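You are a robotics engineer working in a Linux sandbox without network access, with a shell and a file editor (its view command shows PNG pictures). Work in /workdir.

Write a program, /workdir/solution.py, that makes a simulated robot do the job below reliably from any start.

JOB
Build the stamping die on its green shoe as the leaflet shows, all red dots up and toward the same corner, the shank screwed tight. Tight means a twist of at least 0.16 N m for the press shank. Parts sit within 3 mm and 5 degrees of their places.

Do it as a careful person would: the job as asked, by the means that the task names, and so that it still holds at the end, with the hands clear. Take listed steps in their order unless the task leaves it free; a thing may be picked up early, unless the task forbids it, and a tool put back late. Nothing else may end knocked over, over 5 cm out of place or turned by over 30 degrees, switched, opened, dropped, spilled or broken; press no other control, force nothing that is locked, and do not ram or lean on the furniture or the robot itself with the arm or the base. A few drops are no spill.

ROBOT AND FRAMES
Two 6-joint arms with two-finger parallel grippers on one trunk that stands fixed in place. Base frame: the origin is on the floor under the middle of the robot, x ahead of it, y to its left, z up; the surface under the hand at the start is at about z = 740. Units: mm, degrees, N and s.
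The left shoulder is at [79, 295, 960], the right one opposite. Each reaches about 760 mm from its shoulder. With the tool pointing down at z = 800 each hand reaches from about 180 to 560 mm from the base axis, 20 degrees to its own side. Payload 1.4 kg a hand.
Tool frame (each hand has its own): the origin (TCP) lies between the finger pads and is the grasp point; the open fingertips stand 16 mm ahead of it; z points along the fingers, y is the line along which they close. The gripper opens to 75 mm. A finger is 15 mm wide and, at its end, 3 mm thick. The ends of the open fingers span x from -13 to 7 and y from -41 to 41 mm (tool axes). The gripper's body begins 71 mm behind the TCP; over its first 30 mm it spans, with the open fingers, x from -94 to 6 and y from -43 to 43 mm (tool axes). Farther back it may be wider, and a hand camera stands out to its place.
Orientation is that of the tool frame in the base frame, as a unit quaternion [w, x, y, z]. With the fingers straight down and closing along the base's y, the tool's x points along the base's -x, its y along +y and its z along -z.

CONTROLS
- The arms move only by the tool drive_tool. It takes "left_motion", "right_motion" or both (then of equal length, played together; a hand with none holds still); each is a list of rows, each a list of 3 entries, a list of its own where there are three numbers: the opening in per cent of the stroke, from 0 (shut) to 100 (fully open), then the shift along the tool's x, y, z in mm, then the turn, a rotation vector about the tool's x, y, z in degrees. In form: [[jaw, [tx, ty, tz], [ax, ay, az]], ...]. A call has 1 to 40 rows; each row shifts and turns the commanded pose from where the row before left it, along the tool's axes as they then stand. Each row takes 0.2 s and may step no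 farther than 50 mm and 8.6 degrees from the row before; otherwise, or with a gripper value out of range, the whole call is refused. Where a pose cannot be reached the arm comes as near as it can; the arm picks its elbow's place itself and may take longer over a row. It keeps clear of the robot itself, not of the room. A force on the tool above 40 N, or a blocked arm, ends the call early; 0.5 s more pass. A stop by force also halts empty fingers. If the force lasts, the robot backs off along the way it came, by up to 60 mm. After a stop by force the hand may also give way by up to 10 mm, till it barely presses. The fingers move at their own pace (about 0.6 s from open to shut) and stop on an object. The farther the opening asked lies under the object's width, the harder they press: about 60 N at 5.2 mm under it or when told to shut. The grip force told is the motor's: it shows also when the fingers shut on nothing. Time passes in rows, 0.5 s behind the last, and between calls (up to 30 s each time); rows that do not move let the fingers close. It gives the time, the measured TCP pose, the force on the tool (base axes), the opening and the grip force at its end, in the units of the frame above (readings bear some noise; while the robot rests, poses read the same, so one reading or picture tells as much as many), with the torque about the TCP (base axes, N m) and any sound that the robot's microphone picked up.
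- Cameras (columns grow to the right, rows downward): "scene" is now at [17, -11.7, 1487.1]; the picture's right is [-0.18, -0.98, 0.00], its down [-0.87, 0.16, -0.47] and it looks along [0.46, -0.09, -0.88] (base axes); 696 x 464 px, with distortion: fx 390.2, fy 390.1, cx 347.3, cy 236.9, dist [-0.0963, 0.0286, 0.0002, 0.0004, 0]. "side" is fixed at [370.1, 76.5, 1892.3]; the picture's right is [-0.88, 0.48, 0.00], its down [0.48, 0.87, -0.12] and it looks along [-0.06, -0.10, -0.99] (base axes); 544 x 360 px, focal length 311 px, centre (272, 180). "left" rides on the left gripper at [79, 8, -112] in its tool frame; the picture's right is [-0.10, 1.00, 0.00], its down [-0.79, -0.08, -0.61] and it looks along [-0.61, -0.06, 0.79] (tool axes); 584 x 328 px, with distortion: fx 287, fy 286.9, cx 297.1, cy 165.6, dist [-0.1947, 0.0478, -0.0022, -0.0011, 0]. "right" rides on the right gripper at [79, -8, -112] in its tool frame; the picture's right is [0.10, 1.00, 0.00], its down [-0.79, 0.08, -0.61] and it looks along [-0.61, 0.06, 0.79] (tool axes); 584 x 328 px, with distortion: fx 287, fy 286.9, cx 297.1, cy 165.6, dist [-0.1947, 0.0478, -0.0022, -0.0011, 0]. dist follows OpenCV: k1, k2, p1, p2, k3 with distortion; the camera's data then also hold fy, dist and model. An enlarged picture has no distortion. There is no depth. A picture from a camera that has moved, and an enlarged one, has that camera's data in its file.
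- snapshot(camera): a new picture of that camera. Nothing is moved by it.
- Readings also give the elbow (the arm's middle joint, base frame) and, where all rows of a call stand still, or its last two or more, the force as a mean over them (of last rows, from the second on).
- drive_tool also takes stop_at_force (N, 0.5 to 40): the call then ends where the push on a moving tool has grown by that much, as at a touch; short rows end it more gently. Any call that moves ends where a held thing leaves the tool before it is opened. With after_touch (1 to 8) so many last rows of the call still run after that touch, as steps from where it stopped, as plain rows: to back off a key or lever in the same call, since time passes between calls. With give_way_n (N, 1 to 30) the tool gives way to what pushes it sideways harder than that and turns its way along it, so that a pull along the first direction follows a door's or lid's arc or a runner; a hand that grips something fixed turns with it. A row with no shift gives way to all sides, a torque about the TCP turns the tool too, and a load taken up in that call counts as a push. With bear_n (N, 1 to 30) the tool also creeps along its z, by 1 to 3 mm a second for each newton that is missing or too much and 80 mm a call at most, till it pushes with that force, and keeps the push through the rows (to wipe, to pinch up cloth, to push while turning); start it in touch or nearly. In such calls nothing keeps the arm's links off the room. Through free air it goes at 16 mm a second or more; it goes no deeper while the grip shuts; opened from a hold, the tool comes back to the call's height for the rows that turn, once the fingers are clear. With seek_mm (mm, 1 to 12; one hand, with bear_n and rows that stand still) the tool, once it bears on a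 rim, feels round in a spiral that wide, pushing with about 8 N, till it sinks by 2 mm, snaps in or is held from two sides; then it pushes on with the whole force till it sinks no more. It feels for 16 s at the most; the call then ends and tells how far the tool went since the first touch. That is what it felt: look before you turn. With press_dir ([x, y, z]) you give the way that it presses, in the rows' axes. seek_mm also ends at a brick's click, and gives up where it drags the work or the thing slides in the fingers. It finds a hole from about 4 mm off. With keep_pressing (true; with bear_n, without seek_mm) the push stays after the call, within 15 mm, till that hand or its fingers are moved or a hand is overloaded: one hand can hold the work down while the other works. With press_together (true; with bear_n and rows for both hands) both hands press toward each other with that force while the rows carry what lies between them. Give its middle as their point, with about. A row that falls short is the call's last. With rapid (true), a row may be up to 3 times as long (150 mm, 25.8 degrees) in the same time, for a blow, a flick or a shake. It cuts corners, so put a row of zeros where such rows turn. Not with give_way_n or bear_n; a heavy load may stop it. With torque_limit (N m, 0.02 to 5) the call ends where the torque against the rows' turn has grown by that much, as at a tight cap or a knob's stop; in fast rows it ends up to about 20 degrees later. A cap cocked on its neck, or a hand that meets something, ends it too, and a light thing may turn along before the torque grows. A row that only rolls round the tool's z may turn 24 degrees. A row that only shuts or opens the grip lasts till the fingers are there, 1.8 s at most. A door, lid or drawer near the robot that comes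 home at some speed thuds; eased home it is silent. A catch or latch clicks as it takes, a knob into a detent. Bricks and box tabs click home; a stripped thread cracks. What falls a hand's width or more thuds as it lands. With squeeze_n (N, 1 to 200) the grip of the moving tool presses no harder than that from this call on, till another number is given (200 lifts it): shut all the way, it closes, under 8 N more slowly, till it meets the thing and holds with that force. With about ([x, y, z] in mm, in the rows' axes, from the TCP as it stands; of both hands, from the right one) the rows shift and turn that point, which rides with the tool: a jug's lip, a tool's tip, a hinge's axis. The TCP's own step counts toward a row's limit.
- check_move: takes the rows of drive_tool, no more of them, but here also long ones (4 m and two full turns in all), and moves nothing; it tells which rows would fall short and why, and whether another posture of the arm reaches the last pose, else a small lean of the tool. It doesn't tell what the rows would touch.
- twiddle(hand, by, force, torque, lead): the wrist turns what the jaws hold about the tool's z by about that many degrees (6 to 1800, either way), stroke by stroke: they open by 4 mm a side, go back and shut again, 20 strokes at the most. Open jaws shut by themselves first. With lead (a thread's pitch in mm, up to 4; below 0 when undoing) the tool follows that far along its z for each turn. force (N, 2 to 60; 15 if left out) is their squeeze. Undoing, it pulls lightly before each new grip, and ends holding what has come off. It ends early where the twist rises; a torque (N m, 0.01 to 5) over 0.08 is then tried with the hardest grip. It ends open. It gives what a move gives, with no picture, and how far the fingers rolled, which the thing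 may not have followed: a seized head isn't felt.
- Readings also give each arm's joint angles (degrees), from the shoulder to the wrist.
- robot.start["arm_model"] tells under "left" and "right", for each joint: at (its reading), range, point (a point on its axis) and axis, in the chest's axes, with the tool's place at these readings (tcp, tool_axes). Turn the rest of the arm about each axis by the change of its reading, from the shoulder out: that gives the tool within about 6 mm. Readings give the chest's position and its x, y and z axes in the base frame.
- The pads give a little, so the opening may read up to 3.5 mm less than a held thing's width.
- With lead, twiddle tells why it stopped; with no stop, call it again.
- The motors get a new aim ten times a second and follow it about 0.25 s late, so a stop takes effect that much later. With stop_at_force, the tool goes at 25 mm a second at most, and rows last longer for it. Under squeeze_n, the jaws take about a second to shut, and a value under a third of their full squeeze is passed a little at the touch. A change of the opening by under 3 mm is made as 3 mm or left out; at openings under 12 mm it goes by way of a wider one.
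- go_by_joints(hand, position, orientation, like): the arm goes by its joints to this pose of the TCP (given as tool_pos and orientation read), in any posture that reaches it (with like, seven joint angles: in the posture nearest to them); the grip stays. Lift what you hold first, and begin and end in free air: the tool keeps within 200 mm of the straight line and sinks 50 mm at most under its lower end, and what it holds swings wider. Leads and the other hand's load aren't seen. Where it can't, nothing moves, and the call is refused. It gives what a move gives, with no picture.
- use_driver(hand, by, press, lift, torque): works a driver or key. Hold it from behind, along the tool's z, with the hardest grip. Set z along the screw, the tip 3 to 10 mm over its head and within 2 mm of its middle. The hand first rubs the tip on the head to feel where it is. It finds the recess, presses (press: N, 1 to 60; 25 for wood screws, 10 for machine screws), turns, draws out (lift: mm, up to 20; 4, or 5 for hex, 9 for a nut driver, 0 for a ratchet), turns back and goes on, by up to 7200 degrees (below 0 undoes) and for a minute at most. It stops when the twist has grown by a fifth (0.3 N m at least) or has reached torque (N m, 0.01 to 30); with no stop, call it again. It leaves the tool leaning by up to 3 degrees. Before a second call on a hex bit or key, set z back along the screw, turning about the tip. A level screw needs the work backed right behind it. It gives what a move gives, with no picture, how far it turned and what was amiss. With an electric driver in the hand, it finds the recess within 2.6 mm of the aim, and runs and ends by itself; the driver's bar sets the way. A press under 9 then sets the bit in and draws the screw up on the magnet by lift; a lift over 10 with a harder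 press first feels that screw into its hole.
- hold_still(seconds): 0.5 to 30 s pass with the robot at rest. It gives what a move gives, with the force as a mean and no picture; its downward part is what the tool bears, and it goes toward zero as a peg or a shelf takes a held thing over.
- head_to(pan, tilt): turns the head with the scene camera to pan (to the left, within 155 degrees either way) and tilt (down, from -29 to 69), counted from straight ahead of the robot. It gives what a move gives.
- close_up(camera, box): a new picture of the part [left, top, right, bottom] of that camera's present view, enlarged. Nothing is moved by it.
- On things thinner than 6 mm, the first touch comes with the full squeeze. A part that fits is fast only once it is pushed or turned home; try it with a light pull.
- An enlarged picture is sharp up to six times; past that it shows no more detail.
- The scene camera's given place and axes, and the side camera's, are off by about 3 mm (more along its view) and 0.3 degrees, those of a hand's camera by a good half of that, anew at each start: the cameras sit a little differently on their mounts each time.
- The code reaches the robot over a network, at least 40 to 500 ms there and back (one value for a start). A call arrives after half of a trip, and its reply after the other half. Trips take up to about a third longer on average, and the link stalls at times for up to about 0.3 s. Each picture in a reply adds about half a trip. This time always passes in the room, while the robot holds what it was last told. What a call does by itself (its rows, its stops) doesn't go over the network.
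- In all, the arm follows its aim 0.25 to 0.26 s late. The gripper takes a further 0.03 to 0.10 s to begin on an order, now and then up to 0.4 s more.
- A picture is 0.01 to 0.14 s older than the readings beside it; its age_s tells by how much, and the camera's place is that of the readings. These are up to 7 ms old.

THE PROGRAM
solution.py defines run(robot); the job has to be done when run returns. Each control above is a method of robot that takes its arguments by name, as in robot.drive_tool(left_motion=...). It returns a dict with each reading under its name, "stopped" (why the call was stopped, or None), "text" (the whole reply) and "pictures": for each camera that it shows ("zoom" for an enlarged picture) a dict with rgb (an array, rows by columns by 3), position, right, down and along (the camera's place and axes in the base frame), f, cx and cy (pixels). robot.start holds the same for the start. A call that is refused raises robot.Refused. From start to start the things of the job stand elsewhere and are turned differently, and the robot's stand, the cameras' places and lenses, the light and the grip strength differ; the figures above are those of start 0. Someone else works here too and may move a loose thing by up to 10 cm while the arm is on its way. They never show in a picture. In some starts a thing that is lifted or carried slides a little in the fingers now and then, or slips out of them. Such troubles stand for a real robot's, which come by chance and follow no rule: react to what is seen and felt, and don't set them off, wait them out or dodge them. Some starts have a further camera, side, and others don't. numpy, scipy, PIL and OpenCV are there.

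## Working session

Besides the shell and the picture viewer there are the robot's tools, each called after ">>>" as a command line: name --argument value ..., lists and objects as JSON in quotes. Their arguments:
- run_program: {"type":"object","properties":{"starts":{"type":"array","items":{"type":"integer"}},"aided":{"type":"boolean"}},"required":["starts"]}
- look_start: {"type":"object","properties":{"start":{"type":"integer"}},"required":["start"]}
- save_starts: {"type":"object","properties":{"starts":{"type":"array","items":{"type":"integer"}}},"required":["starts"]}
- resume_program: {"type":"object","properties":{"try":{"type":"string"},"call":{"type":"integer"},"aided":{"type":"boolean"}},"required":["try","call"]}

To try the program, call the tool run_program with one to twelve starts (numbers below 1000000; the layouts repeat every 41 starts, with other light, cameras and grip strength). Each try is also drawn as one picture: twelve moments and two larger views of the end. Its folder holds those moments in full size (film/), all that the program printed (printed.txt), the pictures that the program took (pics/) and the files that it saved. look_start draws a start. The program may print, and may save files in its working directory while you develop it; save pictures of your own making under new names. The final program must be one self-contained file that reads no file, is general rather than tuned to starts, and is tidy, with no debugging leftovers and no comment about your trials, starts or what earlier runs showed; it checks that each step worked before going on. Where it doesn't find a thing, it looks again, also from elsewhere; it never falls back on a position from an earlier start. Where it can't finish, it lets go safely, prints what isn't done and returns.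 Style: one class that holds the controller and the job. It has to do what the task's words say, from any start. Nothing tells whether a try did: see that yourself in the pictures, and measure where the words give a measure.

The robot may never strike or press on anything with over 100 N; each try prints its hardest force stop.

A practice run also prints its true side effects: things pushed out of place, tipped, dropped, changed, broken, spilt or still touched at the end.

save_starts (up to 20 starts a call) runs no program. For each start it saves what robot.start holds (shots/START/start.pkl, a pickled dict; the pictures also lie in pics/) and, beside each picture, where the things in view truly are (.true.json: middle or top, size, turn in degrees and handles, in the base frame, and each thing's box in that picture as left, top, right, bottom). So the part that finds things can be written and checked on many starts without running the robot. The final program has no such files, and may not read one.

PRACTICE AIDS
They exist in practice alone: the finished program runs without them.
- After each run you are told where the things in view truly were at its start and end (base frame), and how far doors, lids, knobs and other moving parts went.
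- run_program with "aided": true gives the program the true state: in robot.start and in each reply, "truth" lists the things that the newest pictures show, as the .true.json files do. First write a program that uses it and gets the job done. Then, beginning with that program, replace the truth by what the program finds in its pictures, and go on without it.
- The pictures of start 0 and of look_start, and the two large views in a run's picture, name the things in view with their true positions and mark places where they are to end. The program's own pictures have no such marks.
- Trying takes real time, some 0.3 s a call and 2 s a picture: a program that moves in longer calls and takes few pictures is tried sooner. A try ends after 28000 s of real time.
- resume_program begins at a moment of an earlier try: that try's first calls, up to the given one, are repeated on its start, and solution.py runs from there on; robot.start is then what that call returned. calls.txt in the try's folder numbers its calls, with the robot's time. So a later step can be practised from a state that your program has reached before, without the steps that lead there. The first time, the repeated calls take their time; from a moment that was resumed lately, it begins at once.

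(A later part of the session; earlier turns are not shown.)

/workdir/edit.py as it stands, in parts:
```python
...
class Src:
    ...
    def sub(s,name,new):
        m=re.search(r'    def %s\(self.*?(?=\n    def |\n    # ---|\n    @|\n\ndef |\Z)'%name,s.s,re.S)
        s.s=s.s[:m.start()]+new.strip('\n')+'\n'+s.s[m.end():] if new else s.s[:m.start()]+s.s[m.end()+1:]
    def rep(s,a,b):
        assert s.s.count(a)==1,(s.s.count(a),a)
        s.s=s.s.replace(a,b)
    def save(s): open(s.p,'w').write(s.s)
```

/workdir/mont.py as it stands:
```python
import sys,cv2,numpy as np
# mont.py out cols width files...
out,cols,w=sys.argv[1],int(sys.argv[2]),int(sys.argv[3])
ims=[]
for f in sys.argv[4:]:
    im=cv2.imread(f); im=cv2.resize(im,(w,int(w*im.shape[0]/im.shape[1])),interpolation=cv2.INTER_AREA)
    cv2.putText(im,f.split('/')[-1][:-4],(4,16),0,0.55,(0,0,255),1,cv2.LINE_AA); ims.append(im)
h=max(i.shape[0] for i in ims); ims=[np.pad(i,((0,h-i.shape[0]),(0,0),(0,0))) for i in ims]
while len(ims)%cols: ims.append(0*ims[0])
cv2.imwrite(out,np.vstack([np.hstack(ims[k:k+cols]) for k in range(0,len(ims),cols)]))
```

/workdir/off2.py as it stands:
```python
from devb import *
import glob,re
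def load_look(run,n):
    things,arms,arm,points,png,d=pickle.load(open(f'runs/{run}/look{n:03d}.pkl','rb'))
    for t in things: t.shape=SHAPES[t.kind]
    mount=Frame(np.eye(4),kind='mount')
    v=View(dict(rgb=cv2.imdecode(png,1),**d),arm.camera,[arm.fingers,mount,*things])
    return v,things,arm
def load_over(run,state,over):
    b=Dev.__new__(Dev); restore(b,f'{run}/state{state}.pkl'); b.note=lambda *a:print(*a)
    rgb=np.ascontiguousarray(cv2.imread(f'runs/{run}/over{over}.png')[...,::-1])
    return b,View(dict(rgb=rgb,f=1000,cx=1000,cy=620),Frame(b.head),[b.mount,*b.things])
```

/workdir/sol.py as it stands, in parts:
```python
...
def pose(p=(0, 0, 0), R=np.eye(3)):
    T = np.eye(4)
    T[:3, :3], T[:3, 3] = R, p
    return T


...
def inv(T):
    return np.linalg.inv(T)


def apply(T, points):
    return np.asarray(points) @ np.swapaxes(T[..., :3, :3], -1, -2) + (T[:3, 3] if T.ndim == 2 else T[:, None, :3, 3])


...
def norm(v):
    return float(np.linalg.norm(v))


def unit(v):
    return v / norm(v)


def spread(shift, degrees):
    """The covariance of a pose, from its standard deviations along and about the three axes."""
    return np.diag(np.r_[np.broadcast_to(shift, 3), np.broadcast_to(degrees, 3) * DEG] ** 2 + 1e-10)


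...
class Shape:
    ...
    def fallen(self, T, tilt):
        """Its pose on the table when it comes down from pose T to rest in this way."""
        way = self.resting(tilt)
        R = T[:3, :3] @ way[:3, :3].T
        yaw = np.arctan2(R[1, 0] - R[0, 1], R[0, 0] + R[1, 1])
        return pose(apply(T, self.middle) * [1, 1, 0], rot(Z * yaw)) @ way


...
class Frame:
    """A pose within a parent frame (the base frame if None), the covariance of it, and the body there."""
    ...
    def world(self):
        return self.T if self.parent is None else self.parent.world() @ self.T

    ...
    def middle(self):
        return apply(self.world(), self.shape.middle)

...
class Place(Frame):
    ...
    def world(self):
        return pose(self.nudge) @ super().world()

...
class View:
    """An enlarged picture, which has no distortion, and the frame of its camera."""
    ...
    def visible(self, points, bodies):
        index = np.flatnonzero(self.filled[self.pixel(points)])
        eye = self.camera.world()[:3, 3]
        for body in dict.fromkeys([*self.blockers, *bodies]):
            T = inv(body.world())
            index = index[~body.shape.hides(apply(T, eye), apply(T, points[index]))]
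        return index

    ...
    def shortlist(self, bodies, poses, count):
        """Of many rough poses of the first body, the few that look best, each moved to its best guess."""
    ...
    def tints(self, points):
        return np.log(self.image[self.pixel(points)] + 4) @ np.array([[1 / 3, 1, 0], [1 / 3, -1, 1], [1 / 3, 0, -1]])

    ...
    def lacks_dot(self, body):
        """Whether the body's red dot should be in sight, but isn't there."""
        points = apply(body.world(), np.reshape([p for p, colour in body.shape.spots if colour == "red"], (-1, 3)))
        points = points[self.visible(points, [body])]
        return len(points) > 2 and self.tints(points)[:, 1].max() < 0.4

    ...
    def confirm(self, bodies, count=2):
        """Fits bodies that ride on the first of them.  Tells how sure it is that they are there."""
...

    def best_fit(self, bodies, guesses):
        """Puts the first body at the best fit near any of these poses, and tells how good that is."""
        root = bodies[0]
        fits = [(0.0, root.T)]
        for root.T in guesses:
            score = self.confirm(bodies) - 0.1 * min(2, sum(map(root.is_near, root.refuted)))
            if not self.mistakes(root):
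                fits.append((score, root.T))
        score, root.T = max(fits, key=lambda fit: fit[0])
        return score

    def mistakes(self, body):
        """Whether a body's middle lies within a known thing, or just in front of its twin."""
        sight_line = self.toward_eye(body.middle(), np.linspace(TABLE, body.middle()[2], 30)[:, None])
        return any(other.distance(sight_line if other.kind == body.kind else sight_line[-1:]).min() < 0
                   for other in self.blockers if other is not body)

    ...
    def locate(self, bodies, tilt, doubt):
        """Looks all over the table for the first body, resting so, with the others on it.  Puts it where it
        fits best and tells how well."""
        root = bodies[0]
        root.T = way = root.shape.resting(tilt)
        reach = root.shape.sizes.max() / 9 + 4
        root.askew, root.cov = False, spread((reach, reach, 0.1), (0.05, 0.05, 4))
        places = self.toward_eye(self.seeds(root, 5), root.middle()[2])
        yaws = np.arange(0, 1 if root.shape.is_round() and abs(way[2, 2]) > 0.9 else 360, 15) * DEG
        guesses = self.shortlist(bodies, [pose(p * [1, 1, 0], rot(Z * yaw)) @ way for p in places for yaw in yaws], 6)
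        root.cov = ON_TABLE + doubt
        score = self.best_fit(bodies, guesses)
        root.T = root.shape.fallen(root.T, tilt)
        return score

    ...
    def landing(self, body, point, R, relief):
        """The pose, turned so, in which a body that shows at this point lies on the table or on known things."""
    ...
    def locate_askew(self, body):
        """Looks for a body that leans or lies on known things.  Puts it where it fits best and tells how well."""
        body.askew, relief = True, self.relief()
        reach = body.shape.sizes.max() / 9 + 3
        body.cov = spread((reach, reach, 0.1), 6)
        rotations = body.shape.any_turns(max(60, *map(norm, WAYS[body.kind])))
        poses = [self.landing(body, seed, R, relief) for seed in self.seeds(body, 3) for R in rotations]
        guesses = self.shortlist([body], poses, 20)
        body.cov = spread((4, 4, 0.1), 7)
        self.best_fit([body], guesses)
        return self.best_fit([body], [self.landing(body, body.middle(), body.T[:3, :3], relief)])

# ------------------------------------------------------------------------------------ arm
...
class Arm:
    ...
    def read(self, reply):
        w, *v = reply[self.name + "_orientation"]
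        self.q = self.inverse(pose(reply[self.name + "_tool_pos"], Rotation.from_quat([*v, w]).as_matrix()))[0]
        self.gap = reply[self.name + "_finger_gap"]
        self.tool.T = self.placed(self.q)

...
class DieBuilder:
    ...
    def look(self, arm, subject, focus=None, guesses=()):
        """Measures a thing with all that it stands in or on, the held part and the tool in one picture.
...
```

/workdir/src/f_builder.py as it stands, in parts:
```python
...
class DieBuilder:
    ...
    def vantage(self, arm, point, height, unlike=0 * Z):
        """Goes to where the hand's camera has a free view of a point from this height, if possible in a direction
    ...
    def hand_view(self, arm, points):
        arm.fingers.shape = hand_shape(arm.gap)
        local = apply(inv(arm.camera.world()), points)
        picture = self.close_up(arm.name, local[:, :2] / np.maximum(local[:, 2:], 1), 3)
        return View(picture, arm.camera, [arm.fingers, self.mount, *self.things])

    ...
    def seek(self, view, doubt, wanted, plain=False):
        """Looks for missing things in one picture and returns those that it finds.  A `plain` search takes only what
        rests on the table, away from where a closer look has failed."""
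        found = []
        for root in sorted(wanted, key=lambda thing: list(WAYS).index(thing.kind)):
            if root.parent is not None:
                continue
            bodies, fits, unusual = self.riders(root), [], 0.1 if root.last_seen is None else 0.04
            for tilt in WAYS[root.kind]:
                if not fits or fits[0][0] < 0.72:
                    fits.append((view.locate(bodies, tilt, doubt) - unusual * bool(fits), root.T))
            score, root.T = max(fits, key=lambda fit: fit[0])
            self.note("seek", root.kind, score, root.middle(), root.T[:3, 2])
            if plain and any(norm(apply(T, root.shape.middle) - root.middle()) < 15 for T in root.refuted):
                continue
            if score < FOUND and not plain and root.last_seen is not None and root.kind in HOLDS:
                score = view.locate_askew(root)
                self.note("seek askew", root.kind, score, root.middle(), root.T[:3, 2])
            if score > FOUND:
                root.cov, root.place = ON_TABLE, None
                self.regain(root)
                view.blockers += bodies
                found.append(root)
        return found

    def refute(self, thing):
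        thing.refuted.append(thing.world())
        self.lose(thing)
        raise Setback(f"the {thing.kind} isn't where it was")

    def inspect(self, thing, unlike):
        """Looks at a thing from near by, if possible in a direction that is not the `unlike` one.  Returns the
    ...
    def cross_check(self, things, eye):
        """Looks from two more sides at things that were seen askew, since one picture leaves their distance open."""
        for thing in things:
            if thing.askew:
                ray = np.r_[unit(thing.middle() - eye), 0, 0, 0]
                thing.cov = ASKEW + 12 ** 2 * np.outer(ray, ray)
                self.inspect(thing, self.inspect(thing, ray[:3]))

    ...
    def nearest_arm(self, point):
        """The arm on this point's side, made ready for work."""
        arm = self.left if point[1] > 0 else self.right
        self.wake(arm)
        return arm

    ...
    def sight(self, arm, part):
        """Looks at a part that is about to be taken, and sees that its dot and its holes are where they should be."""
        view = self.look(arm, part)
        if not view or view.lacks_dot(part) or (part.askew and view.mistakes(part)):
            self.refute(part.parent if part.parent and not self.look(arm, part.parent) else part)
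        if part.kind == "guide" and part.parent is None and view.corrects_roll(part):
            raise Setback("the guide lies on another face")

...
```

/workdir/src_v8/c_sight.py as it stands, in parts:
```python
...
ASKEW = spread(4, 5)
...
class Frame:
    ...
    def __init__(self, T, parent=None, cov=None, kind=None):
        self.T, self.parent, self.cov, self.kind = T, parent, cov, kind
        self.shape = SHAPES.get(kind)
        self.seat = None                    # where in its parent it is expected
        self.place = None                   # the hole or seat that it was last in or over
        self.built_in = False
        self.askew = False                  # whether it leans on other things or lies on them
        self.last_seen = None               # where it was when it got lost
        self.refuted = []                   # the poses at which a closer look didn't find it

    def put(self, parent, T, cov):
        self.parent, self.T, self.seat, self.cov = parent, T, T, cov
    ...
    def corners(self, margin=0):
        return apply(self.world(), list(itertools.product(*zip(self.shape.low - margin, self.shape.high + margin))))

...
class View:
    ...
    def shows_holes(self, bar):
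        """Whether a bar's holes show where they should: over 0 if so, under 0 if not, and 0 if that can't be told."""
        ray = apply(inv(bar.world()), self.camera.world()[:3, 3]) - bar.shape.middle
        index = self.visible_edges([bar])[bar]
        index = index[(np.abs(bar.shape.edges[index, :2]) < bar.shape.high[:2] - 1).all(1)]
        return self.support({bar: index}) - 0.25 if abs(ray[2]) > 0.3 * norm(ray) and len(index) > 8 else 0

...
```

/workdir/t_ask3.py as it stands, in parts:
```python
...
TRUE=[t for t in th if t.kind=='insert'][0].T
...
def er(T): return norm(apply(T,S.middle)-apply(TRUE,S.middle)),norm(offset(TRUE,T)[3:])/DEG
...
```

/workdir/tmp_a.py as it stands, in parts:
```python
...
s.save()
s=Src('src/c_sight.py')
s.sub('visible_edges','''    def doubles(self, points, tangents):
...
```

```bash
cd /workdir && python3 - <<'E'
from edit import Src
s=Src('src/c_sight.py')
s.sub('best_fit','''    def ranked_fits(self, bodies, guesses):
        """The scores and the poses of the first body's fits near these poses, the best first."""
        root = bodies[0]
        fits = [(0.0, root.T)]
        for root.T in guesses:
            score = self.confirm(bodies) - 0.1 * min(2, sum(map(root.is_near, root.refuted)))
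            if not self.mistakes(root):
                fits.append((score, root.T))
        return sorted(fits, key=lambda fit: -fit[0])
''')
s.rep('''        score = self.best_fit(bodies, guesses)
        root.T = root.shape.fallen(root.T, tilt)
''','''        score, T = self.ranked_fits(bodies, guesses)[0]
        root.T = root.shape.fallen(T, tilt)
''')
s.rep('''        guesses = self.shortlist([body], poses, 20)
        body.cov = spread((4, 4, 0.1), 7)
        self.best_fit([body], guesses)
        return self.best_fit([body], [self.landing(body, body.middle(), body.T[:3, :3], relief)])
''','''        guesses = self.shortlist([body], poses, 80)
        body.cov = spread((4, 4, 3), 8)
        guesses = [T for _, T in self.ranked_fits([body], guesses)[:20]]
        score, body.T = self.ranked_fits([body], guesses)[0]
        return score
''')
s.save()
E
cp sol.py sol_old.py; python3 build.py; grep -n best_fit sol.py; grep -n "seek askew\|look.*spring" runs/049_start62/log.txt runs/046_start69/log.txt runs/047_start62/log.txt | cut -c6-120 | head -40
```

```text
2180 lines
049_start62/log.txt:8: 457.1   look 117 spring [0.36 0.36 0.51] f 598 rel [0.06 -0.13 0.06 | -0.02 -0.02 0.00] FAIL
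049_start62/log.txt:16: 473.9   look 119 spring [0.77 0.77 0.81] f 598 rel [-0.20 0.76 1.91 | 0.09 -1.33 -0.07] 
049_start62/log.txt:20: 480.1   look 120 spring [0.76 0.76 0.94] f 580 rel [-1.76 -2.69 -6.62 | 0.35 0.64 -0.11] 
049_start62/log.txt:22: 481.4   look 121 spring [0.73 0.73 0.88] f 564 rel [-0.01 -0.91 0.42 | 0.08 -0.06 -0.09] 
049_start62/log.txt:24: 483.8   look 122 spring [0.68 0.68 0.38] f 650 rel [-0.25 0.60 -0.35 | 0.30 -0.12 -0.03] 
049_start62/log.txt:47: 505.8   look 129 spring [0.7  0.63 0.47] f 469 rel [0.72 -0.58 -0.62 | -0.16 -0.07 -0.05] 
049_start62/log.txt:52: 513.7   look 130 spring [0.77 0.77 0.68] f 584 rel [-0.95 -0.50 -0.40 | 1.19 0.33 0.08] 
049_start62/log.txt:54: 515.4   look 131 spring [0.88 0.88 0.72] f 622 rel [-0.82 0.26 -0.41 | 0.06 0.08 -0.02] 
049_start62/log.txt:56: 517.7   look 132 spring [0.98 0.98 0.  ] f 639 rel [1.50 0.64 -1.39 | -0.13 -0.27 -0.13] 
049_start62/log.txt:58: 518.8   look 133 spring [0.89 0.89 0.  ] f 635 rel [-1.35 0.34 2.49 | 0.18 0.35 0.08] 
049_start62/log.txt:60: 520.0   look 134 spring [0.97 0.97 0.  ] f 631 rel [1.03 1.22 -1.12 | -0.07 -0.22 -0.14] 
049_start62/log.txt:93: 554.4   look 143 spring [0.73 0.7  0.66] f 497 rel [-0.23 -0.85 -1.64 | 0.08 0.47 -0.03] 
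046_start69/log.txt:6: 523.2 seek askew spring 0.69 [ 559.42 -309.98  761.79] [-0.58  0.51 -0.63]
046_start69/log.txt:8: 538.9   look 112 spring [0.81 0.81 0.62] f 598 rel [9.88 -5.75 -9.61 | -5.88 -1.24 0.56] 
046_start69/log.txt:12: 547.9   look 113 spring [0.76 0.76 0.99] f 591 rel [-0.49 -0.67 0.70 | 0.00 -0.51 0.02] 
046_start69/log.txt:14: 550.4   look 114 spring [0.71 0.71 0.91] f 736 rel [-0.15 -0.08 0.03 | 0.14 0.09 0.05] 
046_start69/log.txt:16: 553.6   look 115 spring [0.66 0.66 0.8 ] f 611 rel [-1.67 0.69 -0.00 | 0.35 0.13 0.14] 
046_start69/log.txt:18: 555.5   look 116 spring [0.67 0.67 0.75] f 619 rel [0.21 -0.70 -0.32 | -0.13 -0.02 -0.04] 
046_start69/log.txt:79: 649.0   look 130 spring [0.69 0.7  0.94] f 471 rel [2.46 -0.38 -1.15 | 0.14 -0.62 -0.49] 
046_start69/log.txt:84: 656.3   look 131 spring [0.66 0.66 0.17] f 628 rel [-0.08 0.79 0.99 | 1.03 4.03 0.09] 
046_start69/log.txt:86: 658.9   look 132 spring [0.62 0.62 0.28] f 719 rel [0.74 -1.49 -1.57 | -0.01 0.37 0.10] 
046_start69/log.txt:88: 660.9   look 133 spring [0.66 0.66 0.32] f 734 rel [-0.18 -0.11 0.49 | 0.11 0.29 -0.04] 
046_start69/log.txt:90: 664.6   look 134 spring [0.65 0.65 0.2 ] f 688 rel [3.01 0.57 0.80 | 0.17 0.14 -0.13] 
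046_start69/log.txt:92: 666.8   look 135 spring [0.66 0.66 0.21] f 677 rel [0.48 1.01 0.81 | -0.07 0.09 -0.10] 
046_start69/log.txt:94: 668.7   look 136 spring [0.66 0.66 0.13] f 686 rel [-1.95 -0.29 -0.63 | 0.45 -0.61 0.24] 
046_start69/log.txt:106: 687.9   look 139 spring [0.71 0.71 0.23] f 707 rel [3.14 -1.50 -0.03 | 0.55 0.10 -0.27] 
046_start69/log.txt:110: 695.5   look 140 spring [0.7  0.7  0.64] f 612 rel [-1.16 1.13 4.39 | 0.04 0.05 -0.17] 
046_start69/log.txt:112: 698.1   look 141 spring [0.73 0.73 0.63] f 610 rel [-0.40 -0.07 0.12 | 0.07 -0.32 0.12] 
046_start69/log.txt:114: 701.1   look 142 spring [0.71 0.71 0.44] f 653 rel [-0.38 0.36 -2.64 | -0.35 0.24 0.04] 
046_start69/log.txt:116: 703.0   look 143 spring [0.7 0.7 0.3] f 660 rel [-0.77 -0.14 -1.59 | -0.12 0.19 0.12] 
046_start69/log.txt:118: 704.9   look 144 spring [0.7  0.7  0.39] f 658 rel [-0.13 0.09 0.13 | 0.02 0.07 0.03] 
046_start69/log.txt:141: 734.8   look 151 spring [0.68 0.68 0.68] f 503 rel [0.92 -0.12 0.28 | -0.20 -0.04 -0.04] 
047_start62/log.txt:8: 457.3   look 117 spring [0.38 0.38 0.59] f 595 rel [0.06 -0.13 0.06 | -0.02 -0.02 0.00] FAIL
047_start62/log.txt:14: 463.1 seek askew spring 0.65 [ 537.86 -194.78  759.02] [-0.28  0.14  0.95]
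047_start62/log.txt:16: 475.3   look 118 spring [0.46 0.46 0.1 ] f 596 rel [0.02 0.07 0.01 | 0.02 0.00 0.00] FAILED
047_start62/log.txt:22: 482.1 seek askew spring 0.63 [ 515.33 -186.77  785.87] [-0.32  0.01 -0.95]
047_start62/log.txt:24: 494.2   look 119 spring [0.41 0.41 0.  ] f 476 rel [0.03 -0.01 -0.03 | 0.01 0.00 -0.00] FAI
047_start62/log.txt:30: 501.1 seek askew spring 0.58 [ 534.76 -193.97  758.99] [-0.3  -0.01 -0.96]
047_start62/log.txt:32: 512.3   look 120 spring [0.51 0.51 0.33] f 733 rel [-1.63 6.17 -0.12 | 3.15 -1.59 -0.12] 
047_start62/log.txt:36: 516.9   look 121 spring [0.74 0.74 0.7 ] f 568 rel [-2.69 -3.54 -7.76 | 0.29 0.95 -0.19] 
```

```bash
cd /workdir && cat > t_ask5.py <<'E'
from off2 import *
import sol_old
from multiprocessing import Pool
cv2.setNumThreads(1)
View.best_fit=sol_old.View.best_fit
def one(a):
    run,n,kind,nt=a
    v,things,arm=load_look(run,n); v.blockers[1].T=pose(8*X)
    true=None
    if nt:
        true=[t for t in load_look(run,nt)[1] if t.kind==kind and getattr(t,'askew',0)][0].middle()
        v.blockers=[t for t in v.blockers if not(t.kind==kind and getattr(t,'askew',0))]
    out=[run,n,kind]
    for f in (sol_old.View.locate_askew,View.locate_askew):
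        p=Frame(np.eye(4),kind=kind); t=time.time(); s=f(v,p)
        out+=['| %.2f'%s,(p.middle()-(0 if true is None else true)).round(0),'%.0fs'%(time.time()-t)]
    return out
C=[('046_start69',111,'spring',114),('046_start69',112,'spring',114),('046_start69',113,'spring',114),('047_start62',121,'spring',122),('047_start62',135,'spring',137),('047_start62',136,'spring',137),('049_start62',119,'spring',121),('049_start62',120,'spring',121)]
C+=[('053_start140',n,'pillar',0) for n in (44,46,48,49,50,51,54)]+[('053_start140',n,'shank',0) for n in (184,185,186,188,189,190)]+[('055_start151',n,'insert',0) for n in (41,42,44,45)]
with Pool(2) as p:
    for r in p.imap(one,C): print(*r,flush=True)
E
OMP_NUM_THREADS=1 timeout 570 python3 t_ask5.py
```

```text
multiprocessing.pool.RemoteTraceback: 
"""
Traceback (most recent call last):
  File "/workdir/t_ask5.py", line 8, in one
    v,things,arm=load_look(run,n); v.blockers[1].T=pose(8*X)
                 ~~~~~~~~~^^^^^^^
  File "/workdir/off2.py", line 4, in load_look
    things,arms,arm,points,png,d=pickle.load(open(f'runs/{run}/look{n:03d}.pkl','rb'))
                                             ~~~~^^^^^^^^^^^^^^^^^^^^^^^^^^^^^^^^^^^^
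FileNotFoundError: [Errno 2] No such file or directory: 'runs/046_start69/look111.pkl'
"""

The above exception was the direct cause of the following exception:

Traceback (most recent call last):
  File "/workdir/t_ask5.py", line 21, in <module>
    for r in p.imap(one,C): print(*r,flush=True)
             ~~~~~~^^^^^^^
FileNotFoundError: [Errno 2] No such file or directory: 'runs/046_start69/look111.pkl'
```

```bash
cd /workdir && sed -i "s/('046_start69',111,'spring',114),//" t_ask5.py && OMP_NUM_THREADS=1 timeout 570 python3 t_ask5.py
```

```text
046_start69 112 spring | 0.61 [-1. -2.  4.] 1s | 0.72 [1. 2. 0.] 3s
046_start69 113 spring | 0.00 [-563.  307. -742.] 0s | 0.00 [-563.  307. -742.] 0s
047_start62 121 spring | 0.00 [-533.  197. -739.] 0s | 0.00 [-533.  197. -739.] 0s
047_start62 135 spring | 0.51 [ 78. -44. -46.] 2s | 0.57 [ 79. -43. -50.] 4s
047_start62 136 spring | 0.00 [  1. -12.  44.] 2s | 0.25 [-13. -21.  38.] 4smultiprocessing.pool.RemoteTraceback: 
"""
Traceback (most recent call last):
  File "/workdir/t_ask5.py", line 11, in one
    true=[t for t in load_look(run,nt)[1] if t.kind==kind and getattr(t,'askew',0)][0].middle()
         ~~~~~~~~~~~~~~~~~~~~~~~~~~~~~~~~~~~~~~~~~~~~~~~~~~~~~~~~~~~~~~~~~~~~~~~~~~^^^
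IndexError: list index out of range
"""

The above exception was the direct cause of the following exception:

Traceback (most recent call last):
  File "/workdir/t_ask5.py", line 21, in <module>
    for r in p.imap(one,C): print(*r,flush=True)
             ~~~~~~^^^^^^^
IndexError: list index out of range
```

```bash
cd /workdir && python3 - <<'E'
s=open('t_ask5.py').read()
import re
s=re.sub(r"\nC=\[.*?\]\n","\nC=[]\n",s,1)
open('t_ask5.py','w').write(s)
E
OMP_NUM_THREADS=1 timeout 570 python3 t_ask5.py
```

```text
053_start140 44 pillar | 0.42 [ 493. -500.  802.] 2s | 0.45 [ 514. -478.  780.] 5s
053_start140 46 pillar | 0.30 [ 418. -302.  796.] 3s | 0.50 [ 422. -291.  770.] 7s
053_start140 48 pillar | 0.39 [ 427. -221.  812.] 3s | 0.51 [ 455. -194.  777.] 6s
053_start140 49 pillar | 0.24 [ 297. -321.  798.] 1s | 0.39 [ 340. -292.  784.] 4s
053_start140 50 pillar | 0.38 [379. -71. 789.] 2s | 0.49 [361. -59. 790.] 4s
053_start140 51 pillar | 0.31 [ 290. -514.  796.] 1s | 0.34 [ 349. -529.  777.] 2s
053_start140 54 pillar | 0.61 [303. 137. 797.] 2s | 0.64 [302. 132. 794.] 5s
053_start140 184 shank | 0.30 [ 387. -242.  773.] 2s | 0.42 [ 386. -244.  787.] 4s
053_start140 185 shank | 0.21 [ 177. -176.  767.] 0s | 0.21 [24. -9. 19.] 0s
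053_start140 186 shank | 0.21 [ 424. -549.  768.] 1s | 0.27 [ 416. -551.  770.] 3s
053_start140 188 shank | 0.19 [ 463. -612.  783.] 2s | 0.24 [ 474. -602.  771.] 3s
053_start140 189 shank | 0.41 [ 397. -282.  783.] 3s | 0.44 [ 382. -285.  789.] 5s
053_start140 190 shank | 0.26 [ 460. -217.  825.] 2s | 0.32 [ 455. -213.  780.] 4s
055_start151 41 insert | 0.00 [ 0.  0. 10.] 0s | 0.00 [ 0.  0. 10.] 0s
055_start151 42 insert | 0.16 [ 402. -155.  789.] 13s | 0.37 [ 407. -146.  789.] 18s
055_start151 44 insert | 0.48 [343. 148. 777.] 26s | 0.65 [218. 174. 785.] 32s
055_start151 45 insert | 0.21 [ 393. -507.  782.] 12s | 0.36 [ 399. -498.  772.] 18s<stdin>:3: DeprecationWarning: 'count' is passed as positional argument
```

```bash
cd /workdir && python3 - <<'E'
from edit import Src
s=Src('src/f_builder.py')
s.rep("score = view.locate_askew(root)\n","score = view.locate_askew(root) - 0.06\n")
s.save()
E
python3 build.py; ./res.sh 055_start151 82 guide; grep -n "no room" -B14 runs/055_start150/log.txt | cut -c1-150 | head -50; grep -n "made out" -B8 runs/055_start146/log.txt | cut -c1-150; rm -rf runs/0[0-3]*/pics runs/04*/pics; df -h /workdir | tail -1
```

```text
2180 lines
816- 976.8   look 249 rest [0.9  0.9  0.89] f 690 rel [-1.75 -0.93 -0.40 | -0.21 0.29 0.05] 
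817- 978.7    . r 4 miss [0.51 0.18 -0.39 | 0.26 0.17 0.04] F [-0.1, 1.1, -0.4] Tz -0.02 gap 51.90 0.10 
818- 978.7   look 250 rest [0.9  0.9  0.77] f 663 rel [1.20 -1.71 -0.17 | -0.11 -0.09 -0.06] 
819- 980.5    . r 4 miss [-0.98 0.51 -1.78 | -0.13 -0.10 -0.02] F [-0.6, -0.3, 0.0] Tz 0.04 gap 51.90 0.00 
820- 980.5   look 251 rest [0.85 0.85 0.59] f 625 rel [-0.22 -0.16 -0.27 | -0.02 -0.07 0.04] 
821- 981.8    . r 1 miss [0.90 -1.18 1.13 | -0.43 -0.21 -0.30] F [0.7, 0.0, -0.7] Tz -0.02 gap 51.90 0.10 
822- 981.8   look 252 rest [0.85 0.85 0.62] f 632 rel [0.33 0.28 -0.25 | 0.05 -0.02 -0.00] 
823- 983.0    . r 1 miss [-0.14 -0.21 -0.02 | 0.09 0.05 0.18] F [0.1, -0.7, -0.1] Tz 0.00 gap 51.90 0.10 
824- 983.0   look 253 rest [0.88 0.88 0.64] f 630 rel [-0.07 -0.02 0.34 | 0.02 -0.01 0.01] 
825- 984.4    . r 1 miss [0.06 0.19 0.09 | 0.18 -0.02 0.02] F [0.0, -1.3, 1.2] Tz -0.01 gap 38.20 49.90 
826- 986.6    . r 7 miss [0.15 0.57 -1.75 | 0.07 0.09 0.00] F [1.8, -1.3, -0.2] Tz -0.01 gap 38.20 49.90 
827- 986.6   hold 254 rest 0.80 [0.06 0.13 0.01 | -0.00 0.07 -0.00]
828- 991.6    . r 6 miss [-2.35 -0.65 1.71 | 0.28 0.22 0.04] F [-0.9, 1.1, 0.1] Tz 0.01 gap 38.10 50.10 
829- 991.6   hold 255 rest 0.76 [-0.03 -0.03 -0.01 | 0.02 0.08 -0.00]
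830: 991.6 SETBACK there is no room for the hand
--
839-1015.8   look 256 rest [0.86 0.86 0.89] f 510 rel [0.13 -3.03 0.40 | -0.18 0.03 0.02] 
840-1017.6    . r 4 miss [-0.18 -0.93 0.18 | 0.05 -0.15 -0.25] F [0.3, 0.8, -0.6] Tz 0.01 gap 52.00 0.00 
841-1017.6   look 257 rest [0.84 0.84 0.72] f 635 rel [0.43 -0.04 -0.30 | 0.04 -0.11 0.01] 
842-1019.5    . r 4 miss [-0.40 0.31 -1.50 | 0.49 0.40 0.17] F [-1.8, 1.7, 0.4] Tz -0.02 gap 52.00 0.20 
843-1019.5   look 258 rest [0.85 0.85 0.67] f 612 rel [-0.59 0.24 -0.20 | 0.02 -0.02 -0.04] 
844-1020.8    . r 1 miss [-0.63 0.30 -0.26 | -0.39 0.17 0.13] F [1.0, -0.4, 0.1] Tz 0.01 gap 52.00 0.10 
845-1020.8   look 259 rest [0.84 0.84 0.67] f 621 rel [-1.17 0.50 -0.49 | 0.04 -0.04 -0.07] 
846-1022.0    . r 1 miss [-0.34 -0.38 -0.22 | -0.27 -0.18 0.06] F [0.7, -0.2, 0.4] Tz -0.01 gap 52.00 0.10 
847-1022.0   look 260 rest [0.86 0.86 0.68] f 621 rel [0.12 -0.03 -0.01 | 0.04 0.03 0.05] 
848-1023.4    . r 1 miss [0.85 -0.69 0.38 | -0.37 -0.23 0.06] F [-0.3, -1.3, -0.5] Tz 0.01 gap 38.70 49.80 
849-1025.5    . r 7 miss [-0.02 -0.05 -1.17 | 0.10 0.06 0.00] F [-0.3, -0.8, -1.0] Tz 0.00 gap 38.70 50.00 
850-1025.5   hold 261 rest 0.84 [-0.24 0.16 -0.19 | -0.10 0.14 -0.00]
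851-1030.4    . r 6 miss [0.26 0.49 2.14 | -0.19 0.14 0.09] F [-1.1, -0.2, 0.4] Tz 0.04 gap 38.70 50.20 
852-1030.4   hold 262 rest 0.78 [-0.02 -0.02 0.04 | -0.01 -0.07 -0.00]
853:1030.4 SETBACK there is no room for the hand
521- 591.7   look 158 punch plate [0.8  0.75 0.94] f 624 rel [0.27 0.00 -0.01 | -0.01 -0.00 0.01] 
522- 591.7 error [0.03 0.31 51.80 | -0.05 0.03 0.03]
523- 594.1    . r 5 miss [0.65 0.36 1.37 | 0.03 -0.21 -0.09] F [0.1, 0.6, 0.4] Tz -0.01 gap 11.60 59.50 
524- 594.1   hold 159 round punch 0.70 [0.13 0.03 0.05 | -0.10 0.12 -0.01]
525- 594.1   look 159 punch plate [0.8  0.73 0.93] f 605 rel [-0.18 -0.22 0.46 | -0.09 -0.07 0.12] 
526- 594.1 error [0.65 0.03 45.76 | 0.02 -0.23 -0.02]
527- 598.2    . r 9 miss [0.09 -0.13 3.95 | 0.05 -0.12 0.09] F [-0.8, -1.0, 0.2] Tz 0.01 gap 11.60 60.10 stopped in row 9 (right hand): the force on t
528- 598.2   hold 160 round punch 0.44 [-0.61 -0.28 -0.18 | 0.04 0.10 0.01]
529: 598.2 SETBACK the round punch can't be made out in the fingers
/dev/vda        252G   36G   46G  44% /
```

>>> resume_program --try "055_start151" --call 82

```text
start 151: the program ran to its end; ended at 2290 s after 479 calls; force stops 0; side effects: none; picture: runs/056_start151/film.png
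truly, at the start (base frame, mm): die shoe middle [450.0, -126.0, 756.0], turned 173.0 degrees; die insert middle [551.0, 204.0, 750.0], turned -4.0 degrees; guide pillar middle [591.0, -361.0, 802.0], turned -85.0 degrees; strip guide middle [288.0, 151.0, 747.0], turned 133.0 degrees; die spring middle [441.0, -367.0, 756.0], turned -40.0 degrees; guide pillar middle [596.0, -410.0, 802.0], turned -85.0 degrees; strip guide middle [618.0, -58.0, 747.0], turned 42.0 degrees; die spring middle [424.0, -283.0, 756.0], turned 24.0 degrees; stripper plate middle [360.0, 150.0, 744.0], turned -90.0 degrees; punch plate middle [447.0, 132.0, 746.0], turned -96.0 degrees; round punch middle [600.0, -460.0, 775.0], turned -85.0 degrees; square punch middle [434.0, -548.0, 769.0], turned 32.0 degrees; top plate middle [603.0, 69.0, 749.0], turned -98.0 degrees; press shank middle [589.0, -155.0, 753.0], turned -143.0 degrees; shank rest middle [430.0, -490.0, 745.0], turned -90.0 degrees; tool block middle [598.0, -435.0, 755.0], turned -85.0 degrees
truly, at the end (base frame, mm): die shoe middle [450.0, -126.0, 756.0], turned 173.0 degrees; die insert middle [448.0, -132.0, 779.0], turned 167.0 degrees; guide pillar middle [591.0, -361.0, 802.0], turned -85.0 degrees; strip guide middle [288.0, 151.0, 747.0], turned 133.0 degrees; die spring middle [441.0, -367.0, 756.0], turned -40.0 degrees; guide pillar middle [596.0, -410.0, 802.0], turned -85.0 degrees; strip guide middle [618.0, -58.0, 747.0], turned 42.0 degrees; die spring middle [424.0, -283.0, 756.0], turned 24.0 degrees; stripper plate middle [360.0, 150.0, 744.0], turned -90.0 degrees; punch plate middle [447.0, 132.0, 746.0], turned -96.0 degrees; round punch middle [600.0, -460.0, 775.0], turned -85.0 degrees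; square punch middle [434.0, -548.0, 769.0], turned 32.0 degrees; top plate middle [603.0, 69.0, 749.0], turned -98.0 degrees; press shank middle [589.0, -155.0, 753.0], turned -143.0 degrees; shank rest middle [430.0, -490.0, 745.0], turned -90.0 degrees
Setback: the insert isn't where it was.
Setback: the insert isn't where it was.
Setback: the insert isn't where it was.
Setback: the insert isn't where it was.
Setback: the insert isn't where it was.
Setback: the insert isn't where it was.
Setback: the insert isn't where it was.
Setback: the insert isn't where it was.
Setback: the insert isn't where it was.
Setback: the insert isn't where it was.
Setback: the insert isn't where it was.
Setback: the insert isn't where it was.
Setback: the insert isn't where it was.
Setback: the insert isn't where it was.
Setback: the insert isn't where it was.
Setback: the insert isn't where it was.
Setback: the insert isn't where it was.
Setback: the insert isn't where it was.
Setback: the insert isn't where it was.
Setback: the insert isn't where it was.
Setback: the insert isn't where it was.
Setback: the insert isn't where it was.
Setback: the insert isn't where it was.
Setback: the insert isn't where it was.
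Setback: the insert isn't where it was.
Setback: the insert isn't where it was.
Setback: the insert isn't where it was.
Setback: the insert isn't where it was.
Setback: the insert isn't where it was.
Setback: the insert isn't where it was.
Not done: set in the insert, set in the guide, set in the guide, set in the pillar, set in the pillar, set in the stripper, set in the spring, set in the spring, set in the punch plate, set in the round punch, set in the square punch, set in the top plate, screw the shank tight, square up the stack, put the shank's rest back.
```

```bash
cd /workdir; grep -v '   \. ' runs/056_start151/log.txt | grep -v "seek insert 0.[0-4]\|MARK" | cut -c1-125 | head -70
```

```text
 168.9 seek askew insert 0.74 [ 451.2  -137.52  791.48] [-0.27 -0.81 -0.52]
 204.1   look 27 insert [0.28 0.28 0.28] f 367 rel [0.01 0.30 -0.16 | -0.05 -0.08 -0.07] FAILED
 204.1 SETBACK the insert isn't where it was
 228.6 seek askew insert 0.69 [ 443.75 -157.22  786.68] [0.09 0.82 0.57]
 263.3   look 29 insert [0.31 0.31 0.27] f 424 rel [0.07 -0.12 0.11 | -0.04 0.03 0.02] FAILED
 263.3 SETBACK the insert isn't where it was
 286.0 seek askew insert 0.64 [ 411.13 -156.99  808.7 ] [-0.11 -0.99  0.02]
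 320.7   look 31 insert [0.25 0.25 0.14] f 430 rel [-0.03 -0.07 -0.04 | 0.01 0.02 -0.02] FAILED
 320.7 SETBACK the insert isn't where it was
 345.3 seek askew insert 0.70 [ 463.   -133.65  786.13] [0.27 0.8  0.54]
 379.2   look 33 insert [0.24 0.24 0.11] f 475 rel [0.03 -0.03 0.02 | -0.01 0.00 0.01] FAILED
 379.2 SETBACK the insert isn't where it was
 402.4 seek askew insert 0.70 [ 451.6  -139.96  788.68] [ 0.17  0.96 -0.23]
 437.6   look 35 insert [0.32 0.32 0.62] f 362 rel [-0.01 0.01 0.01 | 0.00 -0.00 0.01] FAILED
 437.6 SETBACK the insert isn't where it was
 465.0 seek askew insert 0.67 [ 444.53 -137.49  778.52] [-0.22 -0.98  0.01]
 499.3   look 37 insert [0.79 0.79 0.67] f 403 rel [0.91 -0.91 1.28 | -0.21 0.16 0.69] 
 503.9   look 38 insert [0.77 0.77 0.03] f 661 rel [-0.64 0.19 -0.69 | -0.08 0.09 -0.41] 
 503.9 plan insert inf (np.float64(4.956732763249957), 'right', array([ 437.51, -423.08,  740.  ])) None
 510.3   look 39 insert [0.73 0.73 0.18] f 823 rel [-2.30 0.88 1.10 | 0.57 0.19 -1.05] 
 510.3 SETBACK the insert isn't where it was
 536.2 seek askew insert 0.63 [ 456.31 -155.32  794.38] [0.12 0.95 0.28]
 571.0   look 41 insert [0.41 0.41 0.  ] f 383 rel [-0.19 -0.60 0.41 | -0.22 -0.04 -0.11] FAILED
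 571.0 SETBACK the insert isn't where it was
 596.7 seek askew insert 0.64 [ 455.44 -181.82  803.1 ] [-0.12 -0.93 -0.36]
 630.8   look 43 insert [0.54 0.54 0.01] f 389 rel [-19.32 23.08 0.27 | -0.82 4.35 -5.84] 
 630.8 SETBACK the insert isn't where it was
 654.0 seek askew insert 0.64 [ 444.96 -140.31  774.22] [-0.27 -0.8  -0.53]
 678.2   look 45 insert [0.28 0.28 0.63] f 385 rel [-0.70 0.18 1.20 | -0.25 -0.04 -0.15] FAILED
 678.2 SETBACK the insert isn't where it was
 700.2 seek askew insert 0.63 [ 431.98 -161.11  782.83] [-0.12 -0.99 -0.08]
 726.6   look 47 insert [0.52 0.52 0.03] f 384 rel [22.84 8.27 -29.12 | 2.76 9.50 3.83] 
 732.2   look 48 insert [0.25 0.25 0.03] f 803 rel [0.11 0.19 1.34 | 0.05 0.26 -0.05] FAILED
 732.2 SETBACK the insert isn't where it was
 755.9 seek askew insert 0.70 [ 430.56 -144.02  786.02] [-0.26 -0.79 -0.56]
 790.6   look 50 insert [0.27 0.27 0.48] f 355 rel [0.19 -0.05 0.65 | -0.05 0.12 0.01] FAILED
 790.6 SETBACK the insert isn't where it was
 812.7 seek askew insert 0.70 [ 435.95 -146.71  785.97] [0.12 0.95 0.29]
 838.3   look 52 insert [0.25 0.25 0.13] f 380 rel [-0.00 0.01 -0.35 | 0.01 -0.06 0.01] FAILED
 838.3 SETBACK the insert isn't where it was
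 863.9 seek askew insert 0.56 [ 571.7  -177.33  783.07] [ 0.97 -0.12  0.22]
 899.9   look 54 insert [0.23 0.23 0.12] f 506 rel [-0.03 -0.18 -0.01 | 0.01 0.00 -0.03] FAILED
 899.9 SETBACK the insert isn't where it was
 923.7 seek askew insert 0.52 [ 567.23 -187.49  778.92] [ 0.21 -0.74 -0.63]
 923.7 seek askew insert 0.61 [ 438.86 -133.02  788.46] [-0.22 -0.98  0.03]
 956.8   look 56 insert [0.46 0.46 0.45] f 368 rel [-0.01 -0.01 0.08 | -0.01 0.01 -0.00] FAILED
 956.8 SETBACK the insert isn't where it was
 982.8 seek askew insert 0.61 [ 433.77 -148.76  792.79] [0.12 0.96 0.26]
1007.8   look 58 insert [0.24 0.24 0.31] f 377 rel [-0.00 0.00 -0.04 | 0.00 -0.01 0.00] FAILED
1007.8 SETBACK the insert isn't where it was
1030.5 seek askew insert 0.62 [ 454.8  -110.47  782.95] [0.26 0.57 0.78]
1064.0   look 60 insert [0.36 0.36 0.  ] f 392 rel [0.00 -0.01 -0.02 | -0.00 0.00 -0.00] FAILED
1064.0 SETBACK the insert isn't where it was
1089.0 seek askew insert 0.56 [ 455.75 -137.46  786.71] [-0.23 -0.97 -0.1 ]
1123.3   look 62 insert [0.39 0.39 0.3 ] f 429 rel [-0.00 0.00 0.01 | 0.00 0.00 -0.00] FAILED
1123.3 SETBACK the insert isn't where it was
1149.6 seek askew insert 0.49 [ 446.49 -137.52  779.07] [-0.21 -0.98  0.01]
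1149.6 seek askew insert 0.54 [ 435.06 -131.99  792.69] [-0.22 -0.98  0.03]
1186.3 seek askew insert 0.30 [ 172.46 -260.8   757.03] [-0.74  0.67 -0.02]
1195.1 seek askew insert 0.42 [ 387.54 -152.08  778.39] [-0.86  0.17 -0.49]
1220.7 seek askew insert 0.31 [ 247.11 -632.85  759.26] [-0.99 -0.01 -0.11]
1232.5 seek askew insert 0.61 [208.81 231.75 780.88] [ 0.91 -0.41 -0.01]
1232.5 SETBACK the insert isn't where it was
1275.1 seek askew insert 0.57 [219.66 213.36 787.48] [ 0.88 -0.47 -0.01]
1296.4   look 69 insert [0.81 0.81 0.26] f 461 rel [-4.56 -3.17 4.02 | 2.13 1.39 0.17] 
1296.4 SETBACK the insert isn't where it was
1324.5 seek askew insert 0.60 [201.9  200.   783.98] [-0.87  0.5   0.01]
1343.7   look 71 insert [0.31 0.31 0.  ] f 393 rel [-0.09 -0.13 0.88 | -0.17 0.09 -0.03] FAILED
1343.7 SETBACK the insert isn't where it was
1371.9 seek askew insert 0.51 [216.45 191.96 785.05] [ 0.87 -0.49 -0.01]
```

```bash
cd /workdir && python3 mont.py v/m.png 3 520 runs/056_start151/look0{37,38,39}.jpg && python3 - <<'E'
from off2 import *
v,things,arm=load_look('056_start151',39)
p=[t for t in things if t.kind=='insert'][0]
b=DieBuilder.__new__(DieBuilder); b.things,b.missing=things,[]; b.hand_view=lambda *a:v; b.note=lambda *a:print(*a)
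b.look(arm,p); print(v.lacks_dot(p),v.mistakes(p),p.middle())
pts=apply(p.world(),[q for q,c in p.shape.spots if c=='red']); print(v.visible(pts,[p]),v.tints(pts), (v.camera.world()[:3,3]-pts[0])@p.world()[:3,2]/norm(v.camera.world()[:3,3]-pts[0]))
E
```

```text
fit 0.7357886426857674
fit 0.7357886426857674
True False [ 444.11 -136.25  777.06]
[0 1 2 3] [[4.04 0.22 0.03]
 [4.13 0.27 0.06]
 [3.97 0.34 0.06]
 [3.98 0.32 0.07]] 0.03523437168276512
```

View /workdir/v/m.png

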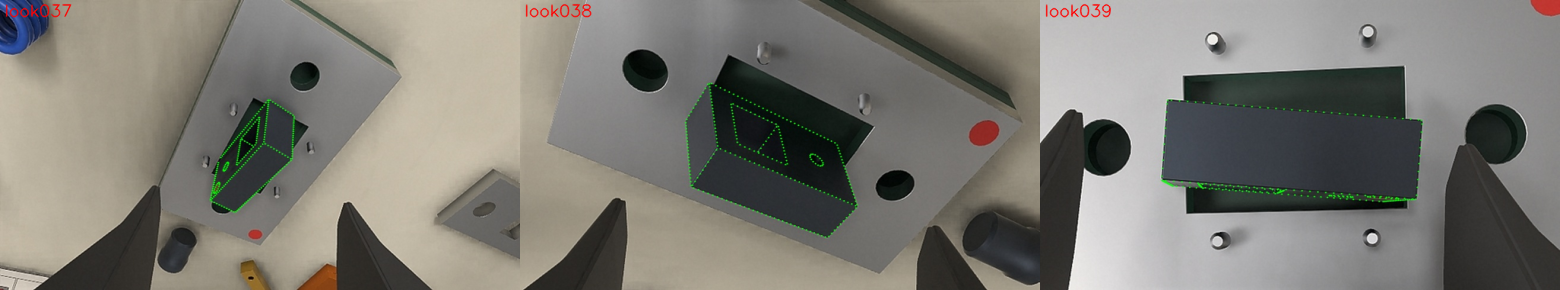

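```bash
cd /workdir && python3 - <<'E'
from edit import Src
s=Src('src/c_sight.py')
s.rep('''        self.refuted = []                   # the poses at which a closer look didn't find it
''','''        self.refuted = []                   # the poses at which a closer look didn't find it
        self.rivals = []                    # the poses that one picture of it, askew, leaves open
''')
s.rep('''        guesses = [T for _, T in self.ranked_fits([body], guesses)[:20]]
        score, body.T = self.ranked_fits([body], guesses)[0]
        return score
''','''        fits = self.ranked_fits([body], [T for _, T in self.ranked_fits([body], guesses)[:24]])
        (score, body.T), body.rivals = fits[0], [T for _, T in fits]
        return score
''')
s.sub('lacks_dot','''    def steepness(self, body):
        """The sine of the angle at which the camera looks onto the body's top."""
        return unit(apply(inv(body.world()), self.camera.world()[:3, 3]) - body.shape.middle)[2]

    def lacks_dot(self, body):
        """Whether the body's red dot should be in plain sight, but isn't there."""
        points = apply(body.world(), np.reshape([p for p, colour in body.shape.spots if colour == "red"], (-1, 3)))
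        points = points[self.visible(points, [body])]
        return len(points) > 2 and self.steepness(body) > 0.25 and self.tints(points)[:, 1].max() < 0.4
''')
s.rep('''        ray = apply(inv(bar.world()), self.camera.world()[:3, 3]) - bar.shape.middle
''','')
s.rep("if abs(ray[2]) > 0.3 * norm(ray) and len(index) > 8","if abs(self.steepness(bar)) > 0.3 and len(index) > 8")
s.save()
s=Src('src/f_builder.py')
s.sub('inspect','''    def inspect(self, thing, unlike, rivals=()):
        """Looks at a thing from near by, if possible in a direction that is not the `unlike` one, and takes the best
        of its rival poses.  Returns the direction."""
        arm = self.nearest_arm(thing.middle())
        if not self.vantage(arm, thing.middle(), 200, unlike):
            self.refute(thing)
        if rivals:
            thing.T = self.hand_view(arm, thing.corners(40)).ranked_fits([thing], rivals)[0][1]
        self.sight(arm, thing)
        return unit(thing.middle() - arm.camera.world()[:3, 3])
''')
s.rep("self.inspect(thing, self.inspect(thing, ray[:3]))","self.inspect(thing, self.inspect(thing, ray[:3], thing.rivals))")
s.save()
E
python3 build.py; cat > t_ask6.py <<'E'
from t_ask3 import *
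def one(a):
    run,n=a
    v,things,arm=load_look(run,n); v.blockers[1].T=pose(8*X)
    p=Frame(TRUE,kind='insert'); s=v.locate_askew(p); e1=er(p.T)
    rk=[i for i,T in enumerate(p.rivals) if er(T)[1]<8]
    ray=np.r_[unit(p.middle()-v.camera.world()[:3,3]),0,0,0]; p.cov=ASKEW+144*np.outer(ray,ray)
    v2,_,_=load_look(run,n+1); v2.blockers=[b for b in v2.blockers if b.kind!='insert']
    t=time.time(); f=v2.ranked_fits([p],p.rivals)
    return n,'%.2f'%s,np.round(e1),rk[:3],'second',[('%.2f'%s,np.round(er(T)).tolist()) for s,T in f[:1]],'false',max([0]+[round(s,2) for s,T in f if er(T)[1]>10]),'%.0fs'%(time.time()-t)
if __name__=='__main__':
  with Pool(2) as p:
    for r in p.imap(one,[('056_start151',n) for n in (26,28,30,32,34,36,40,42,44,46,49,51,53,57,59,61)]): print(*r,flush=True)
E
OMP_NUM_THREADS=1 timeout 570 python3 t_ask6.py
```

```text
2186 lines
26 0.80 [14. 97.] [5, 6] second [('0.41', [4.0, 180.0])] false 0.41 1s
28 0.75 [ 20. 156.] [1, 2, 3] second [('0.84', [6.0, 1.0])] false 0.84 1s
30 0.70 [ 51. 118.] [] second [('0.57', [5.0, 180.0])] false 0.57 1s
32 0.80 [ 15. 150.] [4, 5] second [('0.41', [4.0, 180.0])] false 0.41 1s
34 0.76 [ 11. 176.] [] second [('0.38', [3.0, 177.0])] false 0.38 1s
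36 0.73 [4. 0.] [0] second [('0.72', [10.0, 127.0])] false 0.72 1s
40 0.77 [5. 1.] [0, 1] second [('0.67', [3.0, 1.0])] false 0.57 1s
42 0.76 [5. 1.] [0] second [('0.67', [11.0, 157.0])] false 0.67 1s
44 0.76 [17. 49.] [17, 18] second [('0.46', [4.0, 0.0])] false 0.27 1s
46 0.69 [28. 41.] [12, 13, 14] second [('0.72', [2.0, 1.0])] false 0.67 1s
49 0.77 [  4. 130.] [7, 8, 9] second [('0.51', [4.0, 4.0])] false 0.3 1s
51 0.76 [ 16. 169.] [11, 12, 13] second [('0.38', [5.0, 1.0])] false 0.28 1s
53 0.76 [3. 1.] [0, 1, 2] second [('0.14', [135.0, 177.0])] false 0.14 0s
57 0.77 [ 23. 170.] [8, 9, 10] second [('0.39', [4.0, 180.0])] false 0.39 1s
59 0.68 [ 30. 179.] [1, 2, 3] second [('0.51', [3.0, 180.0])] false 0.51 1s
61 0.70 [  5. 179.] [10] second [('0.66', [4.0, 0.0])] false 0.61 1s
```

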